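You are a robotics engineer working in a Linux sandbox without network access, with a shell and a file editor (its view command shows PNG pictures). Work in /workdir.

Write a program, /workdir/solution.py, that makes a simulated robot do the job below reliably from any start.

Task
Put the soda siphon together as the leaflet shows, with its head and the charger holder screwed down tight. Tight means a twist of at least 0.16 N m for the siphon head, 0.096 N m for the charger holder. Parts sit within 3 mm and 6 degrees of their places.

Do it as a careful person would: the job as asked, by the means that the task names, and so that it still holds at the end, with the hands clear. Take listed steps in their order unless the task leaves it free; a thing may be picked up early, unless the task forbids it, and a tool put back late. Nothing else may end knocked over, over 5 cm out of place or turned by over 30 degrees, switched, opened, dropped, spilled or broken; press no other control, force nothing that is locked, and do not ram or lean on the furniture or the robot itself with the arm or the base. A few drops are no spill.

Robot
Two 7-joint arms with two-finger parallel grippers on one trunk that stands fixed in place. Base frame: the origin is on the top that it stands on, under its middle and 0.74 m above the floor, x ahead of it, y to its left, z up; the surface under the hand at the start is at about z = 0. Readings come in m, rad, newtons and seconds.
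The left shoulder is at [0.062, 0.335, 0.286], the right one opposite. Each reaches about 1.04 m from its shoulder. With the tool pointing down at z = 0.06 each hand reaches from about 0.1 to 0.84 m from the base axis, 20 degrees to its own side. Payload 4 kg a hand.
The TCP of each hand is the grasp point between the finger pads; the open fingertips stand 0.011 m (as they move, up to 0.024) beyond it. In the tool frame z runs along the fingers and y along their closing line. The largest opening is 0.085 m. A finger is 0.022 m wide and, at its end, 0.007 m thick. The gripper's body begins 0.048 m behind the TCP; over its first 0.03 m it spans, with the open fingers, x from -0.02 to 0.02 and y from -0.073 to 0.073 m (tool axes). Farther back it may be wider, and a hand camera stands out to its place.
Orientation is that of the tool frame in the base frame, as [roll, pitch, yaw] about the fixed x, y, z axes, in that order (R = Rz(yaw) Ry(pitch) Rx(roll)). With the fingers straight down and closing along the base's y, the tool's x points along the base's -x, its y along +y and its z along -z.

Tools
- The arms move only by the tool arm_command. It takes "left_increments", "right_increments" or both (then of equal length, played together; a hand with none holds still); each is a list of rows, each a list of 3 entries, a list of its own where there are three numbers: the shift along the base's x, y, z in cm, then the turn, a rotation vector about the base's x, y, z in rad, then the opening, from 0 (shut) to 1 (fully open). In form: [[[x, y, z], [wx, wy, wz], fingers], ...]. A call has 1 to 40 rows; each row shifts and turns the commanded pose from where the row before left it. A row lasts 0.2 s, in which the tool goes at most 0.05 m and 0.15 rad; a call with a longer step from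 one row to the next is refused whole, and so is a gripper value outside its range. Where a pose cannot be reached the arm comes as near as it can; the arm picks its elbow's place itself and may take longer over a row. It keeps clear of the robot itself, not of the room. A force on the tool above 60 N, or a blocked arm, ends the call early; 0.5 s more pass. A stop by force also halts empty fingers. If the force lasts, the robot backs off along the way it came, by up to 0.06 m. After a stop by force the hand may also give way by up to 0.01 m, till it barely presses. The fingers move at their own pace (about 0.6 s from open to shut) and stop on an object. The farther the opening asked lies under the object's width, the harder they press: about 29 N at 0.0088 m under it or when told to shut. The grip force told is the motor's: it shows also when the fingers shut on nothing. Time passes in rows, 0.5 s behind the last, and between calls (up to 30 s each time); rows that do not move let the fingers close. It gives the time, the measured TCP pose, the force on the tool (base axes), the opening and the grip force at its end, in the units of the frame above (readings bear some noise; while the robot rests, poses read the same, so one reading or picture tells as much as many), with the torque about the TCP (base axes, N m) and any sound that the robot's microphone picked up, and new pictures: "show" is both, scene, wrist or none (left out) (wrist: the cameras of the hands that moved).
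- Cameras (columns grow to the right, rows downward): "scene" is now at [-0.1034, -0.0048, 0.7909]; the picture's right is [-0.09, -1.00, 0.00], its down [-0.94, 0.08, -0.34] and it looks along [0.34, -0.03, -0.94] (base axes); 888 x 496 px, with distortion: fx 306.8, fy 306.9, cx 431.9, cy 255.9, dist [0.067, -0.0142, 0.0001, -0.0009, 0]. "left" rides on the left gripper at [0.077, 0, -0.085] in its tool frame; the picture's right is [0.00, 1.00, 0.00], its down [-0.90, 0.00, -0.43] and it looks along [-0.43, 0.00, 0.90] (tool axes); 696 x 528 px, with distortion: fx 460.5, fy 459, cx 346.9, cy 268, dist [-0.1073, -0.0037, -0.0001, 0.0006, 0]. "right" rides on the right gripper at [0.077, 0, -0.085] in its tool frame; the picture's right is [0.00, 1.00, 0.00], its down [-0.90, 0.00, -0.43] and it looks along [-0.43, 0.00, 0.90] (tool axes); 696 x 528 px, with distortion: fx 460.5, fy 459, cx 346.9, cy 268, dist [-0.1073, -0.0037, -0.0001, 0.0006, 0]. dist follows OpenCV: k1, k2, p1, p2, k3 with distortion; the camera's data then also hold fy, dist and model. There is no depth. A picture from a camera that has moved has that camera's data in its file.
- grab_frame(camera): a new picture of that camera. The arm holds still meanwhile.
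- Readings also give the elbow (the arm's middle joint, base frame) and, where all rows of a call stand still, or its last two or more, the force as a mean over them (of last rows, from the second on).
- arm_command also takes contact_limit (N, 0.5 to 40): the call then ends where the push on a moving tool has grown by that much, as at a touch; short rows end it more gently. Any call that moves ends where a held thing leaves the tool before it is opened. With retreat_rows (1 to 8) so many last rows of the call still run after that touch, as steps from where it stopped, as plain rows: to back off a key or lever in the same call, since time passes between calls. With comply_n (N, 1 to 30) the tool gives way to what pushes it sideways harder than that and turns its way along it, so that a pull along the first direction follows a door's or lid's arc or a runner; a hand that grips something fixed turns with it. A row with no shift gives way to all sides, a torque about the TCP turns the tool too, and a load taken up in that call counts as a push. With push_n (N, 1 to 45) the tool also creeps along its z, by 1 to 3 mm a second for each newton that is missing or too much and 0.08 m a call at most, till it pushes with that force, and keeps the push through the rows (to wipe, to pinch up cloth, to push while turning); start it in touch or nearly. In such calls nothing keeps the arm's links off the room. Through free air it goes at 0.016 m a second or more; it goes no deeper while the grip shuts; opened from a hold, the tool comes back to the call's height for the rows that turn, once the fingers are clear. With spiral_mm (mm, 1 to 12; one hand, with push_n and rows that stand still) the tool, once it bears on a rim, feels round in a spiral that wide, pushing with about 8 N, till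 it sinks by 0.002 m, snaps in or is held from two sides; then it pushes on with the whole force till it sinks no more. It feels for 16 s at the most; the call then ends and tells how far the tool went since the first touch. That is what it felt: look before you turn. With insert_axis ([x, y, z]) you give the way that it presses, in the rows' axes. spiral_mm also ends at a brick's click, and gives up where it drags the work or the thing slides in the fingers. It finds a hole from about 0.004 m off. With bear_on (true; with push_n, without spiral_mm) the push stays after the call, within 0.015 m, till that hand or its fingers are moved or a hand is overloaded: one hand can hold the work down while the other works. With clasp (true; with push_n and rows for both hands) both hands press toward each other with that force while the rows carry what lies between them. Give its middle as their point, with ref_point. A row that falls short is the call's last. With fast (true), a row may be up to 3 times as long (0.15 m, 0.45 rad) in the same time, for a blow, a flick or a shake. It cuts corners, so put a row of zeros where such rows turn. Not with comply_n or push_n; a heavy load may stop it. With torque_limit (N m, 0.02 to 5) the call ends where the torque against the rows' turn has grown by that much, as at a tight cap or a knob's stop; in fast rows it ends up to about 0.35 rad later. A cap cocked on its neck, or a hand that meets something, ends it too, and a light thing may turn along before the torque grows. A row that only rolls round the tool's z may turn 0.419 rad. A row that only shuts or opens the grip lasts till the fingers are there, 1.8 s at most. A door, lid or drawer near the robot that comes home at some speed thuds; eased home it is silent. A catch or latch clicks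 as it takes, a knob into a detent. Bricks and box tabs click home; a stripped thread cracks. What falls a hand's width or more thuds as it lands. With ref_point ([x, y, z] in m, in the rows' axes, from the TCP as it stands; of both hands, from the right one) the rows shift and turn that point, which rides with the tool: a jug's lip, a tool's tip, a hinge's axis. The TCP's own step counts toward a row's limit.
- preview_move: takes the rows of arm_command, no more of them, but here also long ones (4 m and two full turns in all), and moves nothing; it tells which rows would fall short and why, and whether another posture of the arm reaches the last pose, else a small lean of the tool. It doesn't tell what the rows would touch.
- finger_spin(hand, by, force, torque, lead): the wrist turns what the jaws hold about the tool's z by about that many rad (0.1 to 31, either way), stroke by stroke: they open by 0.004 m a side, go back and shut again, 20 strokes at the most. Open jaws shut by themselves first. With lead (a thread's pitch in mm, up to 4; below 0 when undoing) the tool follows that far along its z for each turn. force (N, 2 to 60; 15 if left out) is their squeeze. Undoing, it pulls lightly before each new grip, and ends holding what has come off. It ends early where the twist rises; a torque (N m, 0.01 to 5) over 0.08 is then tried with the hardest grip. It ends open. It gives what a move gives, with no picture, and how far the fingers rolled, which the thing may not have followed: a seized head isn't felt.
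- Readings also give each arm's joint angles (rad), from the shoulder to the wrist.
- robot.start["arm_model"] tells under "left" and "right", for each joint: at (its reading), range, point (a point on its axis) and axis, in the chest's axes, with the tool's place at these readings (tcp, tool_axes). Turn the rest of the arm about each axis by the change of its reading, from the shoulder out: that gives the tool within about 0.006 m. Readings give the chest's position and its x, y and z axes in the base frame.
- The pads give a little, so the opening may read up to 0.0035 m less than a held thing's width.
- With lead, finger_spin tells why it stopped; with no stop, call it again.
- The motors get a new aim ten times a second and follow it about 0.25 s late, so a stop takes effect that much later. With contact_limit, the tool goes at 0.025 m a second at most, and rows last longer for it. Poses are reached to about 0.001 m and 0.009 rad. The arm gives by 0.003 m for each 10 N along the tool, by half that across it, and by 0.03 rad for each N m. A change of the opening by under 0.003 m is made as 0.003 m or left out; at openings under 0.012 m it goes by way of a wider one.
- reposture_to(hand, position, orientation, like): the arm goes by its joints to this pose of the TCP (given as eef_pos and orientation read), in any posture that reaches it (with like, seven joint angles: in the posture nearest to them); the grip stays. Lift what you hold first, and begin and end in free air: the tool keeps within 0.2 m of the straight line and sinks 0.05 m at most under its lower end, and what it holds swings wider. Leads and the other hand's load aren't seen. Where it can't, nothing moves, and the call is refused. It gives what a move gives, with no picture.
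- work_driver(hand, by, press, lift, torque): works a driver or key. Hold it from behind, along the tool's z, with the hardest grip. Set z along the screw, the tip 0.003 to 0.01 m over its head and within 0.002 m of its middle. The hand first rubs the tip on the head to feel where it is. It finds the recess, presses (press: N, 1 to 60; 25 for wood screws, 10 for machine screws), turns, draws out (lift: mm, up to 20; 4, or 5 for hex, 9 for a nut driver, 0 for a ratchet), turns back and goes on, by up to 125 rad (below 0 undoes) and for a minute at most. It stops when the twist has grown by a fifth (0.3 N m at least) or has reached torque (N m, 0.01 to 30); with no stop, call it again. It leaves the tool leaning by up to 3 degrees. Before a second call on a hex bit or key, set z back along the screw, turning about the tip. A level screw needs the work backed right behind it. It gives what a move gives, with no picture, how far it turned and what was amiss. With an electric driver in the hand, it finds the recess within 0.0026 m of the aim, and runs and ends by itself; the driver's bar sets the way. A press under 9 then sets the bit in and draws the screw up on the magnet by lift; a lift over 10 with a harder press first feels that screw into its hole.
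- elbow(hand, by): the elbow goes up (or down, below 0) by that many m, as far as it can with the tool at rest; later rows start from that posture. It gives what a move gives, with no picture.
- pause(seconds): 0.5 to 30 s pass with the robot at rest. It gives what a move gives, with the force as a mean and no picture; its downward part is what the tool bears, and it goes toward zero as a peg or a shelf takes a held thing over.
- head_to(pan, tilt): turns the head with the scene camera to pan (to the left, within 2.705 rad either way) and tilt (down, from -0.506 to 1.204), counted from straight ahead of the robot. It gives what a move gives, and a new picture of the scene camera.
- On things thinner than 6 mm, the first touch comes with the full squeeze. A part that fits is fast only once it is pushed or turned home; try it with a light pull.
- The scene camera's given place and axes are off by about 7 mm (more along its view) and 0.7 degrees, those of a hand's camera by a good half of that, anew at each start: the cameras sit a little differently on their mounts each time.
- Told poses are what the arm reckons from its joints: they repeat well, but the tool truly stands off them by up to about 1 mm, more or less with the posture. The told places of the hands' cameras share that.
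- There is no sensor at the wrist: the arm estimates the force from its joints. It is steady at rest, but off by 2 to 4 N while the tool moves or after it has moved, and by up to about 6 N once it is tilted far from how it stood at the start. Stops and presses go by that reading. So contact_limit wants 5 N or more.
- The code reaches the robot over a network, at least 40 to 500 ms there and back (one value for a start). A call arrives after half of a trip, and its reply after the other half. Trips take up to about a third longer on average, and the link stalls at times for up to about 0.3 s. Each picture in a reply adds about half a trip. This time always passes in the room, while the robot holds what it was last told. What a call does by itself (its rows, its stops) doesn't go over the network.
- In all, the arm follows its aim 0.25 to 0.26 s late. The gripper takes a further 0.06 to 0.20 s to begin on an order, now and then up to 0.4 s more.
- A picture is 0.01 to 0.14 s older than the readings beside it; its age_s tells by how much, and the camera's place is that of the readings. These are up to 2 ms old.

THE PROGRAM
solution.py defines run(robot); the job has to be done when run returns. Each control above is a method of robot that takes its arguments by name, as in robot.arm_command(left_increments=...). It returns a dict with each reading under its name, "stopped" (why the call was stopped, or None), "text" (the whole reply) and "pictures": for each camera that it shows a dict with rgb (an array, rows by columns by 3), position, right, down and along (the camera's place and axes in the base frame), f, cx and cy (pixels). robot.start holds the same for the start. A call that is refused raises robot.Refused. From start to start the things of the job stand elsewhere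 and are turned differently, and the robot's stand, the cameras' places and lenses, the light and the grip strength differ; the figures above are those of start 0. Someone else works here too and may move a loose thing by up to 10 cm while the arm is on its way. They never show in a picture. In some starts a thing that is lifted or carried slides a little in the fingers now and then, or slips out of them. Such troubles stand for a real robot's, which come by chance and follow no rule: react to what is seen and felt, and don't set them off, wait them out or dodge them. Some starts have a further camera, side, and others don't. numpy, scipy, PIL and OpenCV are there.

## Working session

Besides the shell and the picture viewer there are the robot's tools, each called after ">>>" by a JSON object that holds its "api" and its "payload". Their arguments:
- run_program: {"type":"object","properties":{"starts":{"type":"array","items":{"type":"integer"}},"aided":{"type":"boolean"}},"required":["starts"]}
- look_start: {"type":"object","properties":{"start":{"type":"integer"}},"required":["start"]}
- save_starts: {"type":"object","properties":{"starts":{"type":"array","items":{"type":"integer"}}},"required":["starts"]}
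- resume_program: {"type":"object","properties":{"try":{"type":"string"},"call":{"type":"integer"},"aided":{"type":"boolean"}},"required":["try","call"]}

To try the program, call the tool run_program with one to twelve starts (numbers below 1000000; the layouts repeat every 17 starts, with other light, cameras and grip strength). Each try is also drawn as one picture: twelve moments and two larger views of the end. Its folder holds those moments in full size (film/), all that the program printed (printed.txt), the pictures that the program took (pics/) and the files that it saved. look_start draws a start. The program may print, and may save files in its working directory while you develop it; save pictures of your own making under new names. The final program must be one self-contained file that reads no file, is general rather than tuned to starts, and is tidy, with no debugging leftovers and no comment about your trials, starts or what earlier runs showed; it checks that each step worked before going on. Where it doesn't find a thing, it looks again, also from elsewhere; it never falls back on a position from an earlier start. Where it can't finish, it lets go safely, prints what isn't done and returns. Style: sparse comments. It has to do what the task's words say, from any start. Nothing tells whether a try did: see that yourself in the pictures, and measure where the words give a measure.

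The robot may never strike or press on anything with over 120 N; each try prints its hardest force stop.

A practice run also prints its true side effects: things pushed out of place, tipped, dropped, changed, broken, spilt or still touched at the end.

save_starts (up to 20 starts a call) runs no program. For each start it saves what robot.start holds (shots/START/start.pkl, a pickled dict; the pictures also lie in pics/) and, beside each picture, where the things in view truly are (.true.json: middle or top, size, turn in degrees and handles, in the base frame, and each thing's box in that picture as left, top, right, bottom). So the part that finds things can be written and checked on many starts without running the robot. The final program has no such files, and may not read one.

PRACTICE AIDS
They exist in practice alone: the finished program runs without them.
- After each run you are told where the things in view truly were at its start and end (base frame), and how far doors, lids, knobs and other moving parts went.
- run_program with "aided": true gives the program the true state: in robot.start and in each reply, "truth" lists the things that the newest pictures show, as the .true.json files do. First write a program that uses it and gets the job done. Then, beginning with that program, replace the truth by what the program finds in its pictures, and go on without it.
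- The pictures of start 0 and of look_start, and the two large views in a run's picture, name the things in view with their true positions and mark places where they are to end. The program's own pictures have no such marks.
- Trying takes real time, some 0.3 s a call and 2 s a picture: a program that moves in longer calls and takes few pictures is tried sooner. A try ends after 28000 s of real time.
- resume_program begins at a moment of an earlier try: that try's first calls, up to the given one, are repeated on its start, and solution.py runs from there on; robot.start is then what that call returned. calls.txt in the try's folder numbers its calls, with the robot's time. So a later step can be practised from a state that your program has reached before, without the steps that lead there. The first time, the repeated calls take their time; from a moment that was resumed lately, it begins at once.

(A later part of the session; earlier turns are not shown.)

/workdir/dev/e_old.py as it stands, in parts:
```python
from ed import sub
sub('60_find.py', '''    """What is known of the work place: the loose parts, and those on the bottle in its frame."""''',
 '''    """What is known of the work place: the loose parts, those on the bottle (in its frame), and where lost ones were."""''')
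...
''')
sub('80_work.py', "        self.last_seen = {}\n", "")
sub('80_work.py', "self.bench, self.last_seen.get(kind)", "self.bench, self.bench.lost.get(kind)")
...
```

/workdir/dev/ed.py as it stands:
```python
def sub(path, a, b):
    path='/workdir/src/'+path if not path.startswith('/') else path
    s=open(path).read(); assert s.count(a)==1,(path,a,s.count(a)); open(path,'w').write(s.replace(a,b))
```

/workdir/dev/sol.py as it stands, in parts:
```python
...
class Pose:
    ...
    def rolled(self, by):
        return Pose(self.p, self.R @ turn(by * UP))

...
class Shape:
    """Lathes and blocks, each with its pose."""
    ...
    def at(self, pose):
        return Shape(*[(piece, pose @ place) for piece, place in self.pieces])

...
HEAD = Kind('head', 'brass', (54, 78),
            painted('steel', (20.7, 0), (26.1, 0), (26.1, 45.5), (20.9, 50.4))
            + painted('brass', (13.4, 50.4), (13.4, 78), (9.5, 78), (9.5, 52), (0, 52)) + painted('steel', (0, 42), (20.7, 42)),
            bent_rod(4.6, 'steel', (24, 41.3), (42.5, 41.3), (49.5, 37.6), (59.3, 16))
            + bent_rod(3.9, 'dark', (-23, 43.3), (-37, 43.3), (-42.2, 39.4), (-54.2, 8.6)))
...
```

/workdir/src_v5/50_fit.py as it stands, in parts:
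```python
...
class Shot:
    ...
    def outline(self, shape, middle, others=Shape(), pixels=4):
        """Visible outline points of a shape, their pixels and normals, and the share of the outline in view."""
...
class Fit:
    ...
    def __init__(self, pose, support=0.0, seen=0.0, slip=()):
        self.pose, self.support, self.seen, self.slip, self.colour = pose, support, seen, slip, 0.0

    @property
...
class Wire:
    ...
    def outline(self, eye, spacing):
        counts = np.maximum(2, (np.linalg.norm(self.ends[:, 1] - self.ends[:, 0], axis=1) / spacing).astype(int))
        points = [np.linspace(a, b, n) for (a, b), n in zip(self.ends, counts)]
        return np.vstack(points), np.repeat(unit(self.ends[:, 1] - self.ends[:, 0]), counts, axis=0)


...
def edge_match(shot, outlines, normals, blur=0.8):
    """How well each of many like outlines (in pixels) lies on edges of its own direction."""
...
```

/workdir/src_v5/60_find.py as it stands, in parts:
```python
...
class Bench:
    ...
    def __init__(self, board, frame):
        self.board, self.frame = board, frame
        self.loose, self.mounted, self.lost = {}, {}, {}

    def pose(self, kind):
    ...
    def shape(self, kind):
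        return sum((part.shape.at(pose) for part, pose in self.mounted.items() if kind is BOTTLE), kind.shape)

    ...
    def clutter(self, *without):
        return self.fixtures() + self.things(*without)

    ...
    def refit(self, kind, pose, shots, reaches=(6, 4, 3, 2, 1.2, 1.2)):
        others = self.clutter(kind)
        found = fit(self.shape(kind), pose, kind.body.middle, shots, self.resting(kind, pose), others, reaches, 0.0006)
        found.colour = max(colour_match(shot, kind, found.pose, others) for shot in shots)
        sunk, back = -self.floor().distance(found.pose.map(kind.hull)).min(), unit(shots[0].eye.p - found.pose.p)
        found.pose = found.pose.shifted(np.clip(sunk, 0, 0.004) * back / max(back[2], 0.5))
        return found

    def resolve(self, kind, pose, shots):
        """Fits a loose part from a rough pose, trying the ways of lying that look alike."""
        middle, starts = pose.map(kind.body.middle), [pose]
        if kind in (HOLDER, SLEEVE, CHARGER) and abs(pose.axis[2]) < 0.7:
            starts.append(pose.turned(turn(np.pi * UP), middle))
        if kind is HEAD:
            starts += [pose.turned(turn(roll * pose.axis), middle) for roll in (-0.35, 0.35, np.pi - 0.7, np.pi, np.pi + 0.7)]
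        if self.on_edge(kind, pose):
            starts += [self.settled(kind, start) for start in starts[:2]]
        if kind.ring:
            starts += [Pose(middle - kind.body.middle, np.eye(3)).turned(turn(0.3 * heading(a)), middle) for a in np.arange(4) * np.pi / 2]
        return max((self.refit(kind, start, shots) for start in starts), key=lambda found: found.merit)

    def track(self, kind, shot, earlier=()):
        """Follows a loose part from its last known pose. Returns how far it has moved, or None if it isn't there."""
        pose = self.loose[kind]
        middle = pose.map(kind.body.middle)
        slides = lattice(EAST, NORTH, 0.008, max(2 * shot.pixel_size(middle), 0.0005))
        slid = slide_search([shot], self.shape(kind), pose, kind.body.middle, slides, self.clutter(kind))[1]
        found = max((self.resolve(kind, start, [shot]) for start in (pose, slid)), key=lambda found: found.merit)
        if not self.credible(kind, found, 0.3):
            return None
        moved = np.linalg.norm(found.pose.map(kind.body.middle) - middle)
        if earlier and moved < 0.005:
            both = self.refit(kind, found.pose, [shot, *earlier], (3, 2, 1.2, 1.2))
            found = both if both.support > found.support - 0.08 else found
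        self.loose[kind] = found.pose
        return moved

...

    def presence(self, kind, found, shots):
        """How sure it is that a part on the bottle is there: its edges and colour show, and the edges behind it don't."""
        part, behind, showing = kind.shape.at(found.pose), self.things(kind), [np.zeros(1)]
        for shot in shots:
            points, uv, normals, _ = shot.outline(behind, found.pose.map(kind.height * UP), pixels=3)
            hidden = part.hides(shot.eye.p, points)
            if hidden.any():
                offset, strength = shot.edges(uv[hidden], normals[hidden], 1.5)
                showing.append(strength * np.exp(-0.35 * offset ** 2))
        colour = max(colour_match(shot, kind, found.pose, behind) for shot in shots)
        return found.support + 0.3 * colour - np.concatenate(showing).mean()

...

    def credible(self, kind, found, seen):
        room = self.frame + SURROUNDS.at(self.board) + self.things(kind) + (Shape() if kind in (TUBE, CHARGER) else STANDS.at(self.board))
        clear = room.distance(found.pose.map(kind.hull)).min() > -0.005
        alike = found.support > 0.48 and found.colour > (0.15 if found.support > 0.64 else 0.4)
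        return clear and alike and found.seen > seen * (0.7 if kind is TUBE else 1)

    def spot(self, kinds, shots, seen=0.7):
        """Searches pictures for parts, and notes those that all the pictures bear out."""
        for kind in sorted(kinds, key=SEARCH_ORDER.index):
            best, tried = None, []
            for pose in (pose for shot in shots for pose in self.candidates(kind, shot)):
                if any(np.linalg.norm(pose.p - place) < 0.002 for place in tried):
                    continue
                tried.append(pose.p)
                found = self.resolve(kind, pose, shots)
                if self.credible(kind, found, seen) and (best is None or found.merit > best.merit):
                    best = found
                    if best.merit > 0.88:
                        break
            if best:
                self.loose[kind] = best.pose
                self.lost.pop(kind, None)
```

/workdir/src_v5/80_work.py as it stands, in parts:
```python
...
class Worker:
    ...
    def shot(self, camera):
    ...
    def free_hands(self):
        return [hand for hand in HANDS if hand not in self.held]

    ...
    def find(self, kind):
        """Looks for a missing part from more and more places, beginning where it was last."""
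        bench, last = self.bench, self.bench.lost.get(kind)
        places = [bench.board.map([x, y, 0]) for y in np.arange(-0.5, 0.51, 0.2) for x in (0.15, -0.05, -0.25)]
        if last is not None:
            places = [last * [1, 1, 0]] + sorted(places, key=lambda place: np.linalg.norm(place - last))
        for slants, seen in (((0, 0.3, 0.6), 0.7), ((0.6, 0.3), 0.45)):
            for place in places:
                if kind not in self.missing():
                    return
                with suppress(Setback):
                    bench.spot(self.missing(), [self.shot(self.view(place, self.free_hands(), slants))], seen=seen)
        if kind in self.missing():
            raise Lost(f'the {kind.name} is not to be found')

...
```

```bash
cd /workdir && cat src/90_job.py; cat dev/t11.py dev/t10.py dev/t12.py dev/ed.py
```

```text
# ---------------------------------------------------------------- the job

# What each part goes onto, and heights of its lower end over the bottle's foot: where it first meets something,
# where it enters its fit, where it comes to rest, and where it is screwed down to; then its pitch and twist.
Place = namedtuple('Place', 'onto top rim rest tight pitch twist', defaults=(None, None, None))
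PLACES = {
    COLLAR: Place(BOTTLE, 0.162, 0.162, 0.13),
    SLEEVE: Place(BOTTLE, 0.162, 0.162, 0.12),
    TUBE: Place(SLEEVE, 0.17, 0.17, 0.016),
    SEAL: Place(TUBE, 0.18, 0.18, 0.17),
    HEAD: Place(BOTTLE, 0.18, 0.162, 0.155, 0.146, 0.003, 0.16),
    CHARGER: Place(HEAD, 0.224, 0.224, 0.198),
    HOLDER: Place(HEAD, 0.263, 0.224, 0.217, 0.208, 0.002, 0.096),
}
SPIN_TWIST = 0.2
WORK_SPOT = np.array([0.31, 0.0])


class Misplaced(Setback):
    """A part is on the bottle, but not in its place."""


def upright(height, like):
    """A pose on the bottle's axis, turned about it like another."""
    return Pose(height * UP, np.eye(3)).spun_like(like)


class Job(Worker):
    def __init__(self, robot):
        super().__init__(robot)
        self.seated, self.done, self.tries = set(), set(), Counter()

    def awkwardness(self, spots):
        """How badly a place suits two hands working on the bottle."""
        return 12 * np.maximum(np.linalg.norm((spots[..., :2] - WORK_SPOT) * [1, 0.7], axis=-1) - 0.03, 0)

    def ready_bottle(self):
        """Sees to it that the bottle stands squarely where both hands can work on it."""
        bench = self.bench
        self.find(BOTTLE)
        if BOTTLE in bench.loose:
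            pose = bench.loose[BOTTLE]
            if self.awkwardness(pose.p) < 1.1 and pose.axis[2] > 0.999 and abs(bench.off_board(pose.p)) > BOTTLE.radius - 0.004:
                return
            self.pick(BOTTLE)
        self.put_down(self.hand_with(BOTTLE), self.awkwardness)

    def hand_with(self, kind):
        return next((hand for hand, held in self.held.items() if held.kind is kind), None)

    def bring(self, kind, hand):
        """Carries a part over the bottle. Returns the plan, or None if it can't be fitted as it is held."""
        bench, body, place, (_, grasp, held) = self.bench, self.body, PLACES[kind], self.held[hand]
        self.tries[grasp] += 1
        if self.tries[grasp] % 4 == 0 or not -0.6 < np.arctan2(-held.axis[0], -held.axis[2]) < 1.2:
            return None
        bottle, room, plans = bench.loose[BOTTLE], bench.room(), []
        for spin in np.arange(16) * np.pi / 8:
            way = [bottle @ Pose(z * UP, turn(spin * UP)) @ held.inv() for z in (place.top + 0.035, place.rim, place.rest)]
            way.append(way[-1].along(-0.05))
            if clearance(room, way, hand_balls(grasp.width + 0.006)).min() > -0.001 and way[0].axis[2] < 0.05:
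                plans.append(Plan(self.penalty(hand, way[0]), hand, way))
        plan = body.choose(plans, room)
        if plan:
            self.swing_load(plan)
        return plan

    def watch(self, hand, point, way=()):
        """Brings the other hand's camera to see a point from the side. Returns the hands that have it in view."""
        bench, body, watcher = self.bench, self.body, OTHER[hand]
        room = bench.room() + body.taken(hand, body.joints(hand), way)
        own = unit(((body.pose(hand) @ MOUNT).p - point) * [1, 1, 0])
        side = NORTH if watcher == 'left' else -NORTH

        def dislike(back):
            return 2 * (back @ own) ** 2 + 3 * max(back @ own, 0) ** 2 + 1.5 * max(0.6 - back @ side, 0)
        for _ in range(3):
            plans = self.viewpoints(point, 0.24, (1.2, 1.0, 0.8), [watcher], room, bench.clutter(BOTTLE) + body.screen(hand), dislike)
            plan = body.choose(plans, room, alone=False)
            if plan is None:
                break
            with suppress(Blocked):
                self.go(plan, alone=False)
                self.open_wide(watcher)
                return [hand, watcher]
        body.travel(watcher, body.parked(watcher), bench.room())
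        return [hand]

    def measure(self, kind, hands):
        """Measures the held part and what it is to go onto. Returns the part's pose and the middle of the opening for it."""
        bench, hand, onto = self.bench, hands[0], PLACES[kind].onto
        shots = [self.holding_shot(hand), *map(self.shot, hands[1:])]
        if not bench.locate(shots, kind.shape.at(shots[0].tool @ self.held[hand].pose)):
            self.forget(BOTTLE, shots[-1])
        self.check_hold(hand, *shots)
        part, under, top = shots[0].tool @ self.held[hand].pose, bench.pose(onto), onto.height * UP
        if onto is not BOTTLE:
            found = bench.inspect(onto, shots, play=0.0005, tilt=0.005, cover=kind.shape.at(part))
            if found.support > 0.4 and np.linalg.norm((found.pose.map(top) - under.map(top))[:2]) < 0.002:
                under = found.pose
        return part, under.map(top)

    def line_up(self, kind, hands, height, aside=np.zeros(3)):
        """Sets the held part squarely over its place, at a height. Returns how far off it was."""
        part, mouth = self.measure(kind, hands)
        bottle, held = self.bench.loose[BOTTLE], self.held[hands[0]].pose
        square = part if kind.ring and angle_between(part.axis, bottle.axis) < 0.05 else bottle
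        goal = Pose(mouth + aside + (height - bottle.unmap(mouth)[2]) * bottle.axis, square.R).spun_like(part)
        lag = ((self.body.aim[hands[0]] @ held).p - part.p) * [1, 1, 0]
        self.move(hands[0], goal.shifted(0.8 * np.clip(lag, -0.002, 0.002)) @ held.inv(), step=0.008)
        return np.linalg.norm(bottle.R.T[:2] @ (goal.p - part.p))

    def lower(self, kind, hands, height):
        """Lowers the lined-up part into its place. Returns whether it got there."""
        body, hand, place, bottle = self.body, hands[0], PLACES[kind], self.bench.loose[BOTTLE]
        for goal in [place.rim - 0.006] * (place.rim - place.rest > 0.009) + [place.rest]:
            end = body.aim[hand].shifted((goal - height - 0.001 * (goal == place.rest)) * bottle.axis)
            if height - goal < 0.015 or not body.line(hand, end.shifted(0.006 * bottle.axis), step=0.004, contact_limit=6):
                body.line(hand, end, step=0.0015, contact_limit=6)
            part, _ = self.measure(kind, hands)
            height = self.bench.loose[BOTTLE].unmap(part.p)[2]
            if height > goal + 0.0035 or angle_between(part.axis, bottle.axis) > 0.12:
                return False
        return True

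    def draw_out(self, hand, height):
        """Lifts the held part straight up till its lower end is at a height over the bottle's foot."""
        body = self.body
        rise = height + BOARD_TOP - (body.pose(hand) @ self.held[hand].pose).p[2]
        if rise > 0:
            body.line(hand, body.aim[hand].shifted(rise * UP), step=0.008)

    def insert(self, kind, hand, way):
        """Guides the part into its place, watched from more than one side if need be. Returns the hands that see it."""
        place = PLACES[kind]
        self.line_up(kind, [hand], place.top + 0.02)
        for attempt in range(6):
            if attempt % 2 == 0:
                hands = self.watch(hand, self.bench.loose[BOTTLE].map(place.rim * UP), way)
            if attempt == 0 and place.top > place.rim:
                self.line_up(kind, hands, place.top + 0.005)
            aside = 0.0008 * heading(0.9 * attempt) * (attempt % 2 and attempt > 1)
            for gap in (0.01, 0.006, 0.004, 0.003, 0.003):
                if self.line_up(kind, hands, place.rim + gap, aside) < 0.0006 and gap < 0.005:
                    break
            if self.lower(kind, hands, place.rim + gap):
                return hands
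            self.draw_out(hand, place.rim + 0.012)
            self.failed.append((hands[-1], self.body.pose(hands[-1])))
        self.failed.append((hand, way[0]))
        raise Setback(f'the {kind.name} does not go in')

    def seat(self, kind, hand):
        plan = self.bring(kind, hand)
        if plan is None:
            self.put_down(hand)
            raise Setback(f'the {kind.name} needs another grip')
        try:
            hands = self.insert(kind, hand, plan.way)
        except Setback:
            if self.gripping(hand):
                self.draw_out(hand, PLACES[kind].top + 0.03)
            raise
        self.leave_on_bottle(hand)
        if not self.verify(kind, [self.shot(camera) for camera in hands]):
            self.look_over(kind)

    def leave_on_bottle(self, hand):
        kind = self.held[hand].kind
        pose = self.bench.loose[BOTTLE].inv() @ self.let_go(hand)
        self.bench.mounted[kind] = upright(PLACES[kind].rest, pose)

    def verify(self, kind, shots):
        """Returns whether a part that was let go over the bottle is seen there. One that is stuck higher up is a setback."""
        bench, place = self.bench, PLACES[kind]
        pose = bench.mounted.pop(kind)
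        located = bench.locate(shots, kind.shape.at(bench.loose[BOTTLE] @ pose))
        bench.mounted[kind] = pose
        if not located:
            self.forget(BOTTLE, shots[-1])
        lowest = place.tight or place.rest
        found = bench.inspect(kind, shots, [upright(z, pose) for z in np.arange(lowest - 0.002, place.rest + 0.004, 0.002)], tilt=0.03)
        presence = bench.presence(kind, found, shots)
        if presence < 0.7:
            tilts = [np.eye(3)] + [turn(0.2 * heading(a)) for a in np.arange(4) * np.pi / 2 if kind is not TUBE]
            starts = [upright(z, pose) @ Pose(np.zeros(3), tilt @ turn(spin * UP)) for z in np.arange(lowest, place.top + 0.008, 0.004)
                      for tilt in tilts for spin in (np.arange(12) * np.pi / 6 if kind is HEAD else (0,))]
            astray = bench.inspect(kind, shots, starts, play=0.005, tilt=0.2)
            if bench.presence(kind, astray, shots) > max(presence + 0.05, 0.45):
                found = astray
            elif presence < 0.35:
                return False
        bench.mounted[kind] = pose = bench.loose[BOTTLE].inv() @ found.pose
        top = pose.map(kind.height * UP)
        if not lowest - 0.004 < top[2] - kind.height < place.rest + 0.0025 or pose.axis[2] < np.cos(0.09) or np.hypot(*top[:2]) > 0.004:
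            raise Misplaced(f'the {kind.name} is not in its place')
        bench.mounted[kind] = upright(np.clip(pose.p[2], lowest, place.rest), pose)
        self.seated.add(kind)
        return True

    def plan_screwing(self, kind):
        """Plans for one hand to steady the bottle and for the other to take the part from above."""
        bench, body, pairs = self.bench, self.body, []
        holds = body_grasps((80, 85, 90, -85), (0.07, 0.09, 0.1, 0.108))
        gaps = clearance(SWEEP, [grasp.tool for grasp in holds], hand_balls(0.06)).min(axis=1)
        holds = self.grasp_plans(BOTTLE, [grasp for grasp, gap in zip(holds, gaps) if gap > 0.01], HANDS)
        tops = [Grasp(kind, side, 0, 0, 0.02) for side in np.arange(12) * np.pi / 6]
        for hand in HANDS:
            turning = body.choose(self.grasp_plans(kind, tops, [hand]), bench.room())
            if turning:
                on = turning.way[-1]
                rolls = [on.rolled(-angle) for angle in np.arange(1, 6) * np.pi / 3]
                taken = body.taken(hand, turning.posture, [*turning.way, *rolls])
                plans = [plan for plan in holds if plan.hand != hand and clearance(taken, plan.way[1:], hand_balls(SPAN)).min() > 0.015]
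                steadying = body.choose(plans, bench.room() + taken)
                if steadying:
                    pairs.append((steadying, turning))
        if not pairs:
            raise Setback(f'no way to hold the bottle and turn the {kind.name}')
        return min(pairs, key=lambda pair: pair[0].cost + pair[1].cost)

    def height_on_thread(self, kind, hand):
        """Looks at the part between the open fingers, notes how it sits now and where the bottle has crept. Returns its height."""
        bench, place = self.bench, PLACES[kind]
        spins = np.arange(24) * np.pi / 12 if kind is HEAD else (0,)
        starts = [Pose(z * UP, turn(spin * UP)) for z in np.arange(place.tight, place.rest + 0.001, 0.003) for spin in spins]
        found = bench.inspect(kind, [self.shot(hand)], starts, tilt=0.01)
        if found.support < 0.3:
            self.seated.discard(kind)
            raise Setback(f'the {kind.name} is not between the fingers')
        pose = bench.loose[BOTTLE].inv() @ found.pose
        bench.loose[BOTTLE] @= ORIGIN.shifted(pose.map(kind.height * UP) * [1, 1, 0])
        bench.mounted[kind] = upright(pose.p[2], pose)
        return pose.p[2]

    def spin(self, kind, hand, turns):
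        body, place = self.body, PLACES[kind]
        reply = body.call('finger_spin', hand=hand, by=2 * np.pi * turns, force=25, torque=SPIN_TWIST * (1 if turns > 0 else 3),
                          lead=1000 * place.pitch * np.sign(turns))
        body.aim[hand], body.asked[hand] = body.pose(hand), body.opening(hand)
        return reply['stopped']

    def run_down(self, kind, hand):
        """Turns the part till the twist stops it twice running. One that stays high on its thread is undone again."""
        body, place, stops = self.body, PLACES[kind], 0
        height = self.height_on_thread(kind, hand)
        depth = height - body.pose(hand).p[2]
        for _ in range(12):
            stops = stops + 1 if self.spin(kind, hand, 1) else 0
            height = self.height_on_thread(kind, hand)
            if stops == 2 or height - body.pose(hand).p[2] > depth + 0.005:
                break
        if height > place.tight + 0.0045:
            self.seated.discard(kind)
            self.spin(kind, hand, -0.5 - max(place.rest - height, 0) / place.pitch)
            raise Setback(f'the {kind.name} does not go down its thread')
        if stops < 2:
            raise Setback(f'the {kind.name} does not get tight')

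    def plan_leverage(self, hand):
        """Plans a grip on the head's body, between spout and lever, which can twist twice as hard as one on its stub."""
        plans = []
        for plan in self.grasp_plans(HEAD, [Grasp(HEAD, side, 0, 0, 0.022, (0.024, 0.045)) for side in (0, np.pi)], [hand]):
            overhead, outside, on = plan.way
            plans.append(plan._replace(way=[overhead, outside, on.rolled(0.6), on]))
        return self.body.choose(plans, self.bench.room(), alone=False)

    def tighten(self, kind, hand):
        """Turns the part slowly, in the hardest grip, till double the twist asked for has stopped it twice."""
        body, wide = self.body, self.body.asked[hand]
        for angle in (0.35, 0.3):
            body.grip(hand, 0)
            stopped = body.line(hand, body.aim[hand].rolled(angle), arc=0.012, torque_limit=2 * PLACES[kind].twist)
            body.grip(hand, wide)
            if 'torque' not in (stopped or ''):
                raise Setback(f'the {kind.name} does not get tight')

    def work_on(self, plan, action):
        self.reach(plan.grasp.kind, plan, alone=False)
        try:
            action(plan.grasp.kind, plan.hand)
        finally:
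            self.back_out(plan)

    def screw(self, kind):
        bench, place = self.bench, PLACES[kind]
        steadying, turning = self.plan_screwing(kind)
        self.reach(BOTTLE, steadying)
        self.squeeze(steadying)
        try:
            self.work_on(turning, self.run_down)
            if kind is HEAD and (levering := self.plan_leverage(turning.hand)):
                self.work_on(levering, self.tighten)
        finally:
            self.back_out(steadying)
        self.look_over(kind)
        if bench.mounted[kind].p[2] > place.tight + 0.002:
            raise Setback(f'the {kind.name} is not fully down')
        bench.mounted[kind] = upright(place.tight, bench.mounted[kind])

    def look_over(self, kind):
        """Checks a part on the bottle from two sides."""
        self.seated.discard(kind)
        top = self.bench.loose[BOTTLE].map(PLACES[kind].rim * UP)
        shots = [self.shot(self.view(top, [hand], (1.0, 0.8, 0.6), 0.28)) for hand in HANDS]
        if not self.verify(kind, shots):
            self.forget(kind, shots[-1])

    def fit_part(self, kind):
        bench = self.bench
        self.ready_bottle()
        if kind in bench.mounted and kind not in self.seated:
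            with suppress(Misplaced):
                self.look_over(kind)
        if kind not in self.seated:
            self.find(kind)
            self.seat(kind, self.hand_with(kind) or self.pick(kind))
        if PLACES[kind].twist:
            self.screw(kind)
        self.done.add(kind)

    def recover(self):
        """Opens a hand that has lost its part. A part lost over the bottle is looked for there first."""
        bench = self.bench
        for hand, (kind, _, held) in list(self.held.items()):
            if not self.gripping(hand):
                lost = (self.body.pose(hand) @ held).p
                if BOTTLE in bench.loose and np.linalg.norm((lost - bench.loose[BOTTLE].p)[:2]) < 0.03:
                    self.leave_on_bottle(hand)
                else:
                    bench.lost[kind] = self.let_go(hand).p

    def persist(self, step, *arguments, patience=20):
        """Does a step, and after a setback does it again."""
        while True:
            try:
                return step(*arguments)
            except (Setback, self.body.robot.Refused) as trouble:
                patience -= 10 if isinstance(trouble, Lost) else 1
                self.recover()
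                if patience <= 0:
                    raise

    def assemble(self):
        self.persist(self.survey, patience=3)
        for kind in self.missing():
            with suppress(Setback):
                self.find(kind)
        for kind in PLACES:
            self.persist(self.fit_part, kind)

    def withdraw(self):
        """Puts down what is still held and takes both hands away."""
        body, refusals = self.body, (Setback, self.body.robot.Refused)
        for hand in list(self.held):
            with suppress(*refusals):
                self.put_down(hand)
            if hand in self.held:
                body.line(hand, body.aim[hand].shifted(-body.aim[hand].p[2] * UP), step=0.01, contact_limit=6)
                self.let_go(hand)
        for hand in HANDS * bool(self.bench):
            with suppress(*refusals):
                self.persist(self.park, hand, patience=3)


def run(robot):
    job = Job(robot)
    try:
        job.assemble()
    except Exception as trouble:
        print(f'Stopped: {trouble}.')
    job.withdraw()
    left = [kind.name for kind in PLACES if kind not in job.done]
    print(f'Not done: {", ".join(left)}.' if left else 'The siphon is put together, with head and charger holder tight.')
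from pairs import *
TR={117:70,118:-150,119:-154,120:-70,121:142,122:-159,123:132,124:67,125:159,126:-176,127:152,128:-149}
arms=Shape(*HEAD.shape.pieces[1:])
def w(a): return int(round((a+90)%180-90))
def w2(a): return int(round((a+180)%360-180))
for s,yaw in TR.items():
    d,F=frames(f'027_start{s}'); job=load(f'027_start{s}','head'); B=job.bench
    txt=open(d+'/printed.txt').read(); end=int(re.search(r'DUMP head [\d.]+ calls (\d+)',txt)[1])
    calls=[l.split() for l in open(d+'/calls.txt') if l[0].isdigit()]
    last=max(int(c[0]) for c in calls if c[3]=='finger_spin' and int(c[0])<end)
    cs=[c for c in sorted(F) if last<c<=end]
    out=[]
    for c,op in zip(cs,(0.041,0.046,0.074,0.085,0.085)):
        sh=shots_at(job,[F[c]],[op])[0]
        B.locate([sh]); pose=B.pose(HEAD); others=B.clutter(HEAD)+Shape(HEAD.body).at(pose)
        R=[]
        for a in np.arange(72)*np.pi/36:
            p=pose.rolled(a); pts,uv,n,share=sh.outline(arms.at(p),p.p,others,3)
            R.append((edge_match(sh,uv[None],n,1.2)[0]*len(uv) if len(uv)>3 else 0,np.degrees(np.arctan2(p.R[1,0],p.R[0,0])),len(uv)))
        b=max(R); ty=np.degrees(np.arctan2(sh.tool.R[1,0],sh.tool.R[0,0]))
        out.append(f'{w2(b[1]-yaw):4d}({b[0]:.0f}/{b[2]})')
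        if op==0.074: hand=w(ty-yaw)
    print(s,'hand err',hand,'model',w2(np.degrees(np.arctan2(pose.R[1,0],pose.R[0,0]))-yaw),out,flush=True)
from pairs import *
d,F=frames('027_start121'); job=load('027_start121','charger'); B=job.bench
ref=None
for c in sorted(F):
    if 346<c<432:
        sh=shots_at(job,[F[c]],[0.06])[0]
        if ref is None or c>420:
            B.loose.pop(HOLDER,None)
        best=None
        for yaw in np.arange(12)*np.pi/6:
            R=turn(yaw*UP)@HOLDER.lying[0]; p=Pose([0,0,0],R); p=p.shifted(np.array([0.468,0.11,0.0266])-p.map(HOLDER.body.middle))
            f=B.refit(HOLDER,p,[sh])
            if best is None or f.support>best.support: best=f
        ref=1
        if best.seen>0.3: print(c,F[c][-14:],f'sup {best.support:.2f} col {best.colour:.2f} seen {best.seen:.2f}',best.pose.map(HOLDER.body.middle),best.pose.axis,'dist',np.linalg.norm(sh.eye.p-best.pose.p).round(2),'bright',np.median(sh.rgb).round())
from pairs import *
for run in sorted(glob.glob('/workdir/runs/02[37]*')):
    r=run.split('/')[-1]; d,F=frames(r); txt=open(d+'/printed.txt').read(); out=[]
    for tag,k in (('collar',SLEEVE),('charger',HOLDER)):
        job=load(r,tag); B=job.bench; c0=int(re.search(rf'DUMP {tag} [\d.]+ calls (\d+)',txt)[1])
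        p=B.loose[k]
        if abs(p.axis[2])>0.7: continue
        for c in [c for c in sorted(F) if c>c0][:2]:
            sh=shots_at(job,[F[c]],[0.056])[0]; m=p.map(k.body.middle)
            a,b=(B.refit(k,q,[sh]) for q in (p,p.turned(turn(np.pi*UP),m)))
            out.append(f'{k.name[0]} {a.merit-b.merit:+.2f}')
    print(r,out,flush=True)
def sub(path, a, b):
    path='/workdir/src/'+path if not path.startswith('/') else path
    s=open(path).read(); assert s.count(a)==1,(path,a,s.count(a)); open(path,'w').write(s.replace(a,b))
```

```bash
cd /workdir && cat > /tmp/e.py <<'EOF'
from ed import sub
sub('50_fit.py', "        self.pose, self.support, self.seen, self.slip, self.colour = pose, support, seen, slip, 0.0\n",
 "        self.pose, self.support, self.seen, self.slip = pose, support, seen, slip\n        self.colour = self.lead = 0.0\n")
sub('60_find.py', "        self.loose, self.mounted, self.lost = {}, {}, {}\n", "        self.loose, self.mounted, self.lost, self.lead = {}, {}, {}, {}\n")
sub('60_find.py', '''    def resolve(self, kind, pose, shots):
        """Fits a loose part from a rough pose, trying the ways of lying that look alike."""
''', '''    def lookalikes(self, kind, pose):
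        """A rough pose, and the ways of lying that look like it."""
''')
sub('60_find.py', '''        return max((self.refit(kind, start, shots) for start in starts), key=lambda found: found.merit)

''', '''        return starts

    def resolve(self, kind, poses, shots, lead=0.0):
        """Fits a loose part from rough poses. `lead` is how much better they have fitted so far than the part end for end."""
        fits = [self.refit(kind, start, shots) for pose in poses for start in self.lookalikes(kind, pose)]
        merits = np.array([found.merit + lead * (found.pose.axis @ poses[0].axis > 0) for found in fits])
        best = fits[merits.argmax()]
        rivals = merits[[found.pose.axis @ best.pose.axis < 0 for found in fits]]
        best.lead = min(merits.max() - rivals.max(), 0.12) if len(rivals) else 0.0
        return best

''')
sub('60_find.py', '''        found = max((self.resolve(kind, start, [shot]) for start in (pose, slid)), key=lambda found: found.merit)
        if not self.credible(kind, found, 0.3):
            return None
''', '''        found = self.resolve(kind, [pose, slid], [shot], self.lead[kind])
        if not self.credible(kind, found, 0.3, faint=True):
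            return None
        self.lead[kind] = found.lead
''')
sub('60_find.py', "    def credible(self, kind, found, seen):\n", "    def credible(self, kind, found, seen, faint):\n")
sub('60_find.py', '''        return clear and alike and found.seen''', '''        shadowed = faint and kind.colour == 'dark' and found.support > 0.3 and found.colour > 0.8
        return clear and (alike or shadowed) and found.seen''')
sub('60_find.py', "    def spot(self, kinds, shots, seen=0.7):\n", "    def spot(self, kinds, shots, seen=0.7, faint=False):\n")
sub('60_find.py', '''                found = self.resolve(kind, pose, shots)
                if self.credible(kind, found, seen) and''', '''                found = self.resolve(kind, [pose], shots)
                if self.credible(kind, found, seen, faint) and''')
sub('60_find.py', "                self.loose[kind] = best.pose\n", "                self.loose[kind], self.lead[kind] = best.pose, best.lead\n")
sub('60_find.py', '''    def presence(self, kind, found, shots):''', '''    def find_spout(self, shots):
        """Notes which way the head on the bottle is turned, from the edges of its spout and lever."""
        pose = self.pose(HEAD)
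        prongs, others = Shape(*HEAD.shape.pieces[1:]), self.clutter(HEAD) + Shape(HEAD.body).at(pose)

        def score(spin):
            outlines = [(shot, *shot.outline(prongs.at(pose.rolled(spin)), pose.p, others, 3)[1:3]) for shot in shots]
            return sum(len(uv) * edge_match(shot, uv[None], normals, 1.2)[0] for shot, uv, normals in outlines if len(uv) > 3)
        self.mounted[HEAD] = self.mounted[HEAD].rolled(max(np.arange(72) * np.pi / 36, key=score))

    def presence(self, kind, found, shots):''')
sub('80_work.py', '''        for slants, seen in (((0, 0.3, 0.6), 0.7), ((0.6, 0.3), 0.45)):
''', '''        for slants, seen, faint in (((0, 0.3, 0.6), 0.7, False), ((0.6, 0.3), 0.45, False), ((0.3, 0, 0.6), 0.7, True)):
''')
sub('80_work.py', "self.free_hands(), slants))], seen=seen)", "self.free_hands(), slants))], seen, faint)")
EOF
PYTHONPATH=dev python3 /tmp/e.py && cat dev/dbg.py dev/x2.py dev/pairs.py dev/off.py
```

```text
import pickle,time,sys
np.set_printoptions(precision=3,suppress=True,linewidth=170)
_N=[0]; _fit=fit; _LOG=[]
def _overlay(shot,shapes,middle,half,size=360,others=Shape()):
    c=shot.project(middle); z=size/(2*half); M=np.array([[z,0,size/2-z*c[0]],[0,z,size/2-z*c[1]]])
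    im=cv2.warpAffine((255*(np.clip(shot.rgb,0,255)/255)**0.8).astype(np.uint8),M,(size,size),flags=cv2.INTER_CUBIC)
    for sh,col in zip(shapes,[(255,0,255),(0,255,255),(255,255,0)]*5):
        uv=shot.outline(sh,middle,others,pixels=max(1.5,7/z))[1]
        for u in uv@M[:,:2].T+M[:,2]: cv2.circle(im,(int(round(u[0]*16)),int(round(u[1]*16))),12,col,-1,cv2.LINE_AA,4)
    return im
def _save(tag,shot,shapes,middle,r):
    _N[0]+=1; im=_overlay(shot,shapes,middle,r/shot.pixel_size(middle)); cv2.putText(im,f'{_N[0]} {tag}',(4,14),0,0.45,(255,255,0),1,cv2.LINE_AA)
    cv2.imwrite(f'ov_{_N[0]:03d}.jpg',im[...,::-1])
def _wrap(cls,name,after=None,before=None):
    f=getattr(cls,name)
    def g(self,*a,**k):
        if before: before(self,*a,**k)
        r=f(self,*a,**k)
        if after: after(self,r,*a,**k)
        return r
    setattr(cls,name,g)
def _shot(self,r,camera): self._last=r; self.bench and setattr(self.bench,'_last',r)
_wrap(Worker,'shot',_shot)
def _track(self,r,kind,shot,*a):
    p=self.loose[kind]; _save(f'track {kind.name} {r and round(r*1000,1)}',shot,[self.shape(kind).at(p)],p.map(kind.body.middle),kind.body.bound*1.4)
_wrap(Bench,'track',_track)
def _hold0(self,hand,*shots): self._before=self.held[hand].pose; _BEST[0]=0
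def _hold(self,r,hand,shot,*more):
    k,g,h=self.held[hand]; p=shot.tool@h; self._moved=np.linalg.norm(h.p-self._before.p)*1000
    if not getattr(self,'_meas',0):
        print('   held',k.name,f'sup {_BEST[0]:.2f} moved {self._moved:.1f} lean',np.degrees(np.arctan2(-h.axis[0],-h.axis[2])).round(1),'w',self.body.opening(hand),self.body.reading[hand+'_finger_force'])
        _save(f'held {k.name}',shot,[k.shape.at(p)],p.map(k.body.middle*0.3),max(0.04,k.body.bound*1.2))
    self._hsup=_BEST[0]
_wrap(Worker,'check_hold',_hold,_hold0)
def _reach(self,kind,plan,*a,**k): g=plan.grasp; print('  reach',kind.name,plan.hand,'lean',np.degrees(g.lean).round(),'spare',g.spare,'cost',round(plan.cost,1),'t',self.body.reading['clock'])
_wrap(Worker,'reach',None,_reach)
_SUP=[0]; _BEST=[0]
def _locate(self,r,shots,*a): self._shots=shots; self._sup=_SUP[0]
def fit(*a,**k):
    r=_fit(*a,**k); _SUP[0]=r.support; _BEST[0]=max(_BEST[0],r.support); return r
_wrap(Bench,'locate',_locate)
def _pres(self,r,kind,*a): print(f'    presence {kind.name} {r:.2f}')
_wrap(Bench,'presence',_pres)
def _m0(self,*a): self._meas=1
def _m1(self,r,kind,hands):
    self._meas=0; B=self.bench; part,mouth=r; b=B.loose[BOTTLE]
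    d=b.R.T@(part.p-mouth)*1000
    print(f'    meas {kind.name} n{len(hands)} off {d[0]:.2f} {d[1]:.2f} z {b.unmap(part.p)[2]*1000:.1f} tilt {np.degrees(angle_between(part.axis,b.axis)):.2f} sup {B._sup:.2f} {self._hsup:.2f} moved {self._moved:.1f} bz {b.p[2]*1000:.1f} mouth {(b.unmap(mouth)*1000).round(1)} F',self.body.force(hands[0]),'t',self.body.reading['clock'])
    for s in B._shots: _save(f'meas {kind.name}',s,[kind.shape.at(part),B.shape(BOTTLE).at(b)],mouth+0.005*UP,0.05)
_wrap(Job,'measure',_m1,_m0)
def _insp(self,r,kind,shots,*a,**k):
    if k.get('cover'): return
    p=self.loose[BOTTLE].inv()@r.pose; print(f'    inspect {kind.name}',((p.map(kind.height*UP)-kind.height*UP)*1000).round(1),f'tilt {np.degrees(angle_between(p.axis,UP)):.1f} spin {np.degrees(np.arctan2(p.R[1,0],p.R[0,0])):.0f} sup {r.support:.2f}')
    for s in shots: _save(f'insp {kind.name}',s,[kind.shape.at(r.pose),self.things(kind)],r.pose.map(kind.height*UP*0.8),0.06)
_wrap(Bench,'inspect',_insp)
def _watch(self,r,hand,point,*a):
    if len(r)>1:
        e=(self.body.pose(r[1])@MOUNT).p-point; o=(self.body.pose(hand)@MOUNT).p-point
        print('   watch',r[1],'slant',np.degrees(angle_between(e,UP)).round(),'across',np.degrees(angle_between(e*[1,1,0],o*[1,1,0])).round(),'t',self.body.reading['clock'])
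    else: print('   watch NONE')
_wrap(Job,'watch',_watch)
def _line(self,r,hand,goal,*a,**k):
    if VERB[0]:
        p=self.pose(hand); print('      line',hand[0],'err',((p.p-goal.p)*1000).round(2),(rotvec(p.R@goal.R.T)*1000).round(1),r,'F',self.force(hand),'M',self.reading[hand+'_moment'],'w',self.opening(hand),self.reading[hand+'_finger_force'],'t',self.reading['clock'])
VERB=[0]
def _spin(self,r,kind,hand,turns,**k): print('   spin',turns,r,self.body.reading.get('fingers rolled'),self.body.reading.get('strokes'),'tcp',self.body.pose(hand).p,self.body.reading.get('sound'),'t',self.body.reading['clock'])
_wrap(Job,'spin',_spin)
_wrap(Body,'line',_line)
_CALLS=[0]
def _count(self,*a,**k): _CALLS[0]+=1
_wrap(Body,'call',_count); _wrap(Worker,'picture',_count)
def dump(job,tag):
    pickle.dump(({q.name:(p.p,p.R) for q,p in job.bench.loose.items()},{q.name:(p.p,p.R) for q,p in job.bench.mounted.items()},(job.bench.board.p,job.bench.board.R),{h:(m.p,m.R) for h,m in job.mount.items()},job.gains,{h:(job.body.aim[h].p,job.body.aim[h].R) for h in HANDS},job.body.asked,job.body.robot.start['arm_model'] and {k:v for k,v in job.body.robot.start.items() if k not in('pictures','truth')}),open(f'state_{tag}.pkl','wb')); print('DUMP',tag,job.body.reading['clock'],'calls',_CALLS[0])
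def restore(robot,run,tag):
    import glob
    K={k.name:k for k in KINDS}; l,m,b,mo,g,aim,asked,st=pickle.load(open(glob.glob(f'/workdir/runs/{run}*/state_{tag}.pkl')[0],'rb'))
    now={k:v for k,v in robot.start.items() if k!='arm_model'}; robot.start=st; job=Job(robot); job.body.reading.update(now); job.bench=Bench(Pose(*b),job.body.frame)
    job.bench.loose={K[k]:Pose(*v) for k,v in l.items()}; job.bench.mounted={K[k]:Pose(*v) for k,v in m.items()}
    job.mount={h:Pose(*v) for h,v in mo.items()}; job.gains=g; job.body.aim={h:Pose(*v) for h,v in aim.items()}; job.body.asked=asked
    job.seated=set(job.bench.mounted); job.done=set(job.seated)
    return job

import traceback
_JOB=[None]
_fp=Job.fit_part
def _fit_part(self,kind):
    _JOB[0]=self
    try: _fp(self,kind)
    except Exception as e:
        print('SETBACK',type(e).__name__,str(e)[:200],'t',self.body.reading['clock'],'calls',_CALLS[0],[f.name for f in traceback.extract_tb(e.__traceback__)][2:]); raise
    dump(self,kind.name)
Job.fit_part=_fit_part
def _spot(self,r,kinds,shots,*a,**k): print('   spot',[(q.name,(self.loose[q].map(q.body.middle)).round(3).tolist(),round(float(self.loose[q].axis[2]),2)) if q in self.loose else q.name+'?' for q in kinds])
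_wrap(Bench,'spot',_spot)
def _snd(self,r,name,**k):
    if r.get('sound') or r.get('stopped') and name!='finger_spin': print('      !',name,r.get('stopped'),'sound',r.get('sound'),'t',r['clock'])
_wrap(Body,'call',_snd)
_run=run
def run(robot):
    _run(robot)
    print(' '*1500)
from off import *
import re
def frames(run):
    d=glob.glob(f'/workdir/runs/{run}*')[0]
    calls=[l.split() for l in open(d+'/calls.txt') if l[0].isdigit()]
    grabs=[int(c[0]) for c in calls if c[3] in('grab_frame','head_to')]
    pics=[f for f in sorted(glob.glob(d+'/pics/*.png'),key=lambda f:int(f.split('/')[-1].split('_')[0])) if not f.split('/')[-1].startswith('000')]
    assert len(grabs)==len(pics),(len(grabs),len(pics))
    return d,dict(zip(grabs,pics))
def shots_at(job,files,openings):
    P=[pic(f) for f in files]; H=[f[:-4].split('_')[-1] for f in files]; T=[told_eye(p)@MOUNT.inv() for p in P]; out=[]
    for p,h,t in zip(P,H,T):
        scr=Shape()
        for tt,op in zip(T,openings): scr+=finger_screen(op).at(tt)+Shape(rod(tt.along(-0.05).p*1000,tt.along(-0.25).p*1000,40))
        s=Shot(p,t@job.mount[h],scr,t); s.gains=job.gains[h]; out.append(s)
    return out
if __name__=='__main__':
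    for s in range(100,112):
        d,F=frames(f'021_start{s}'); txt=open(d+'/printed.txt').read()
        print(s,[(m[0],m[1],[F[c].split('/')[-1] for c in sorted(F) if c<=int(m[1])][-2:]) for m in re.findall(r'DUMP (\w+) [\d.]+ calls (\d+)',txt)])
import os; os.environ['OMP_NUM_THREADS']=os.environ['OPENBLAS_NUM_THREADS']='1'
import pickle,glob,time,json,sys
from sol import *
np.set_printoptions(precision=3,suppress=True,linewidth=170)
K={k.name:k for k in KINDS}
class Mock:
    class Refused(Exception): pass
    def __init__(self,start):
        self.start=start; self.r={k:v for k,v in self.start.items() if k not in('pictures','arm_model')}; self.r['stopped']=None
        self.arm={h:Arm(self.start,h) for h in HANDS}; self.n=0
    def set(self,h,q):
        p=self.arm[h].pose(q); self.r[h+'_joint angles']=list(q); self.r[h+'_eef_pos']=list(p.p); self.r[h+'_orientation']=list(Rotation.from_matrix(p.R).as_euler('xyz'))
    def reposture_to(self,hand,position,orientation,like):
        self.r['clock']+=1+np.abs(np.array(like)-self.r[hand+'_joint angles']).max()*1.5; self.n+=1
        self.set(hand,np.array(like)); return dict(self.r)
    def arm_command(self,**k):
        for h in HANDS:
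            for sh,w,g in k.get(h+'_increments',()):
                q=np.array(self.r[h+'_joint angles']); p=self.arm[h].pose(q)
                self.set(h,self.arm[h].settle(q[None],Pose(p.p+np.array(sh)/100,turn(w)@p.R))[0][0]); self.r[h+'_opening']=g*SPAN
        return dict(self.r)
def load(run,tag,blind=True):
    l,m,b,mo,g,aim,asked,st=pickle.load(open(glob.glob(f'/workdir/runs/{run}*/state_{tag}.pkl')[0],'rb'))
    job=Job(Mock(st)); job.bench=Bench(Pose(*b),job.body.frame)
    job.bench.loose={K[k]:Pose(*v) for k,v in l.items()}; job.bench.mounted={K[k]:Pose(*v) for k,v in m.items()}
    job.mount={h:Pose(*v) for h,v in mo.items()}; job.gains=g; job.seated=set(job.bench.mounted); job.done=set(job.seated)
    for h in HANDS: job.body.robot.set(h,job.body.parked(h))
    job.body.reading.update(job.body.robot.r); job.body.aim={h:job.body.pose(h) for h in HANDS}
    if blind:
        job.look_at=lambda *a:None; job.shot=lambda *a:None; job.check_hold=lambda *a:True; job.gripping=lambda h:True
        job.squeeze=lambda plan:job.body.grip(plan.hand,plan.grasp.width)
    return job
def pic(path):
    d=json.load(open(path[:-4]+'.json')); d['rgb']=cv2.imread(path)[...,::-1].copy(); return d
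```

```bash
cd /workdir/dev && time python3 t11.py
```

```text
117 hand err 4 model 1 ['   4(65/118)', '   4(37/70)', '   3(39/78)', '   1(38/54)', '   1(55/95)']
118 hand err -1 model -2 ['  -2(46/96)', '  -1(33/84)', '  -2(39/84)', '  -3(40/75)', '  -2(54/98)']
119 hand err 35 model 34 ['   5(18/90)', '   1(27/82)', '-179(28/109)', '  -2(47/78)', '  -1(63/102)']
120 hand err -3 model -4 ['   0(62/116)', '  -1(40/81)', '  -1(45/82)', '  -3(47/101)', ' 176(28/58)']
121 hand err 10 model 7 ['  26(17/97)', '  13(31/83)', '  13(24/85)', '   7(65/104)', '   7(53/96)']
122 hand err 44 model -137 ['  14(19/111)', '   4(27/84)', '   5(45/119)', '   4(37/75)', '   3(61/104)']
123 hand err 17 model 13 ['  17(50/119)', '  17(34/82)', '  17(38/80)', '   3(61/97)', '   3(47/95)']
124 hand err 4 model 5 ['   4(53/92)', '   5(43/72)', '   5(42/74)', '-180(25/53)', '   0(20/58)']
125 hand err 4 model 0 ['   4(80/129)', '   5(40/70)', '   5(42/74)', '   0(59/98)', '   0(43/88)']
126 hand err 57 model 3 ['  15(30/89)', '  15(36/83)', '  15(40/122)', '   4(59/99)', '   3(50/102)']
127 hand err 10 model 1 ['   3(53/104)', '   3(32/83)', '   2(34/87)', '   0(62/100)', '   1(46/99)']
128 hand err 5 model 5 ['   5(49/92)', '   5(41/82)', '   5(45/85)', '   5(38/68)', '   5(66/101)']
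real	0m19.034s
user	0m18.711s
sys	0m0.266s
```

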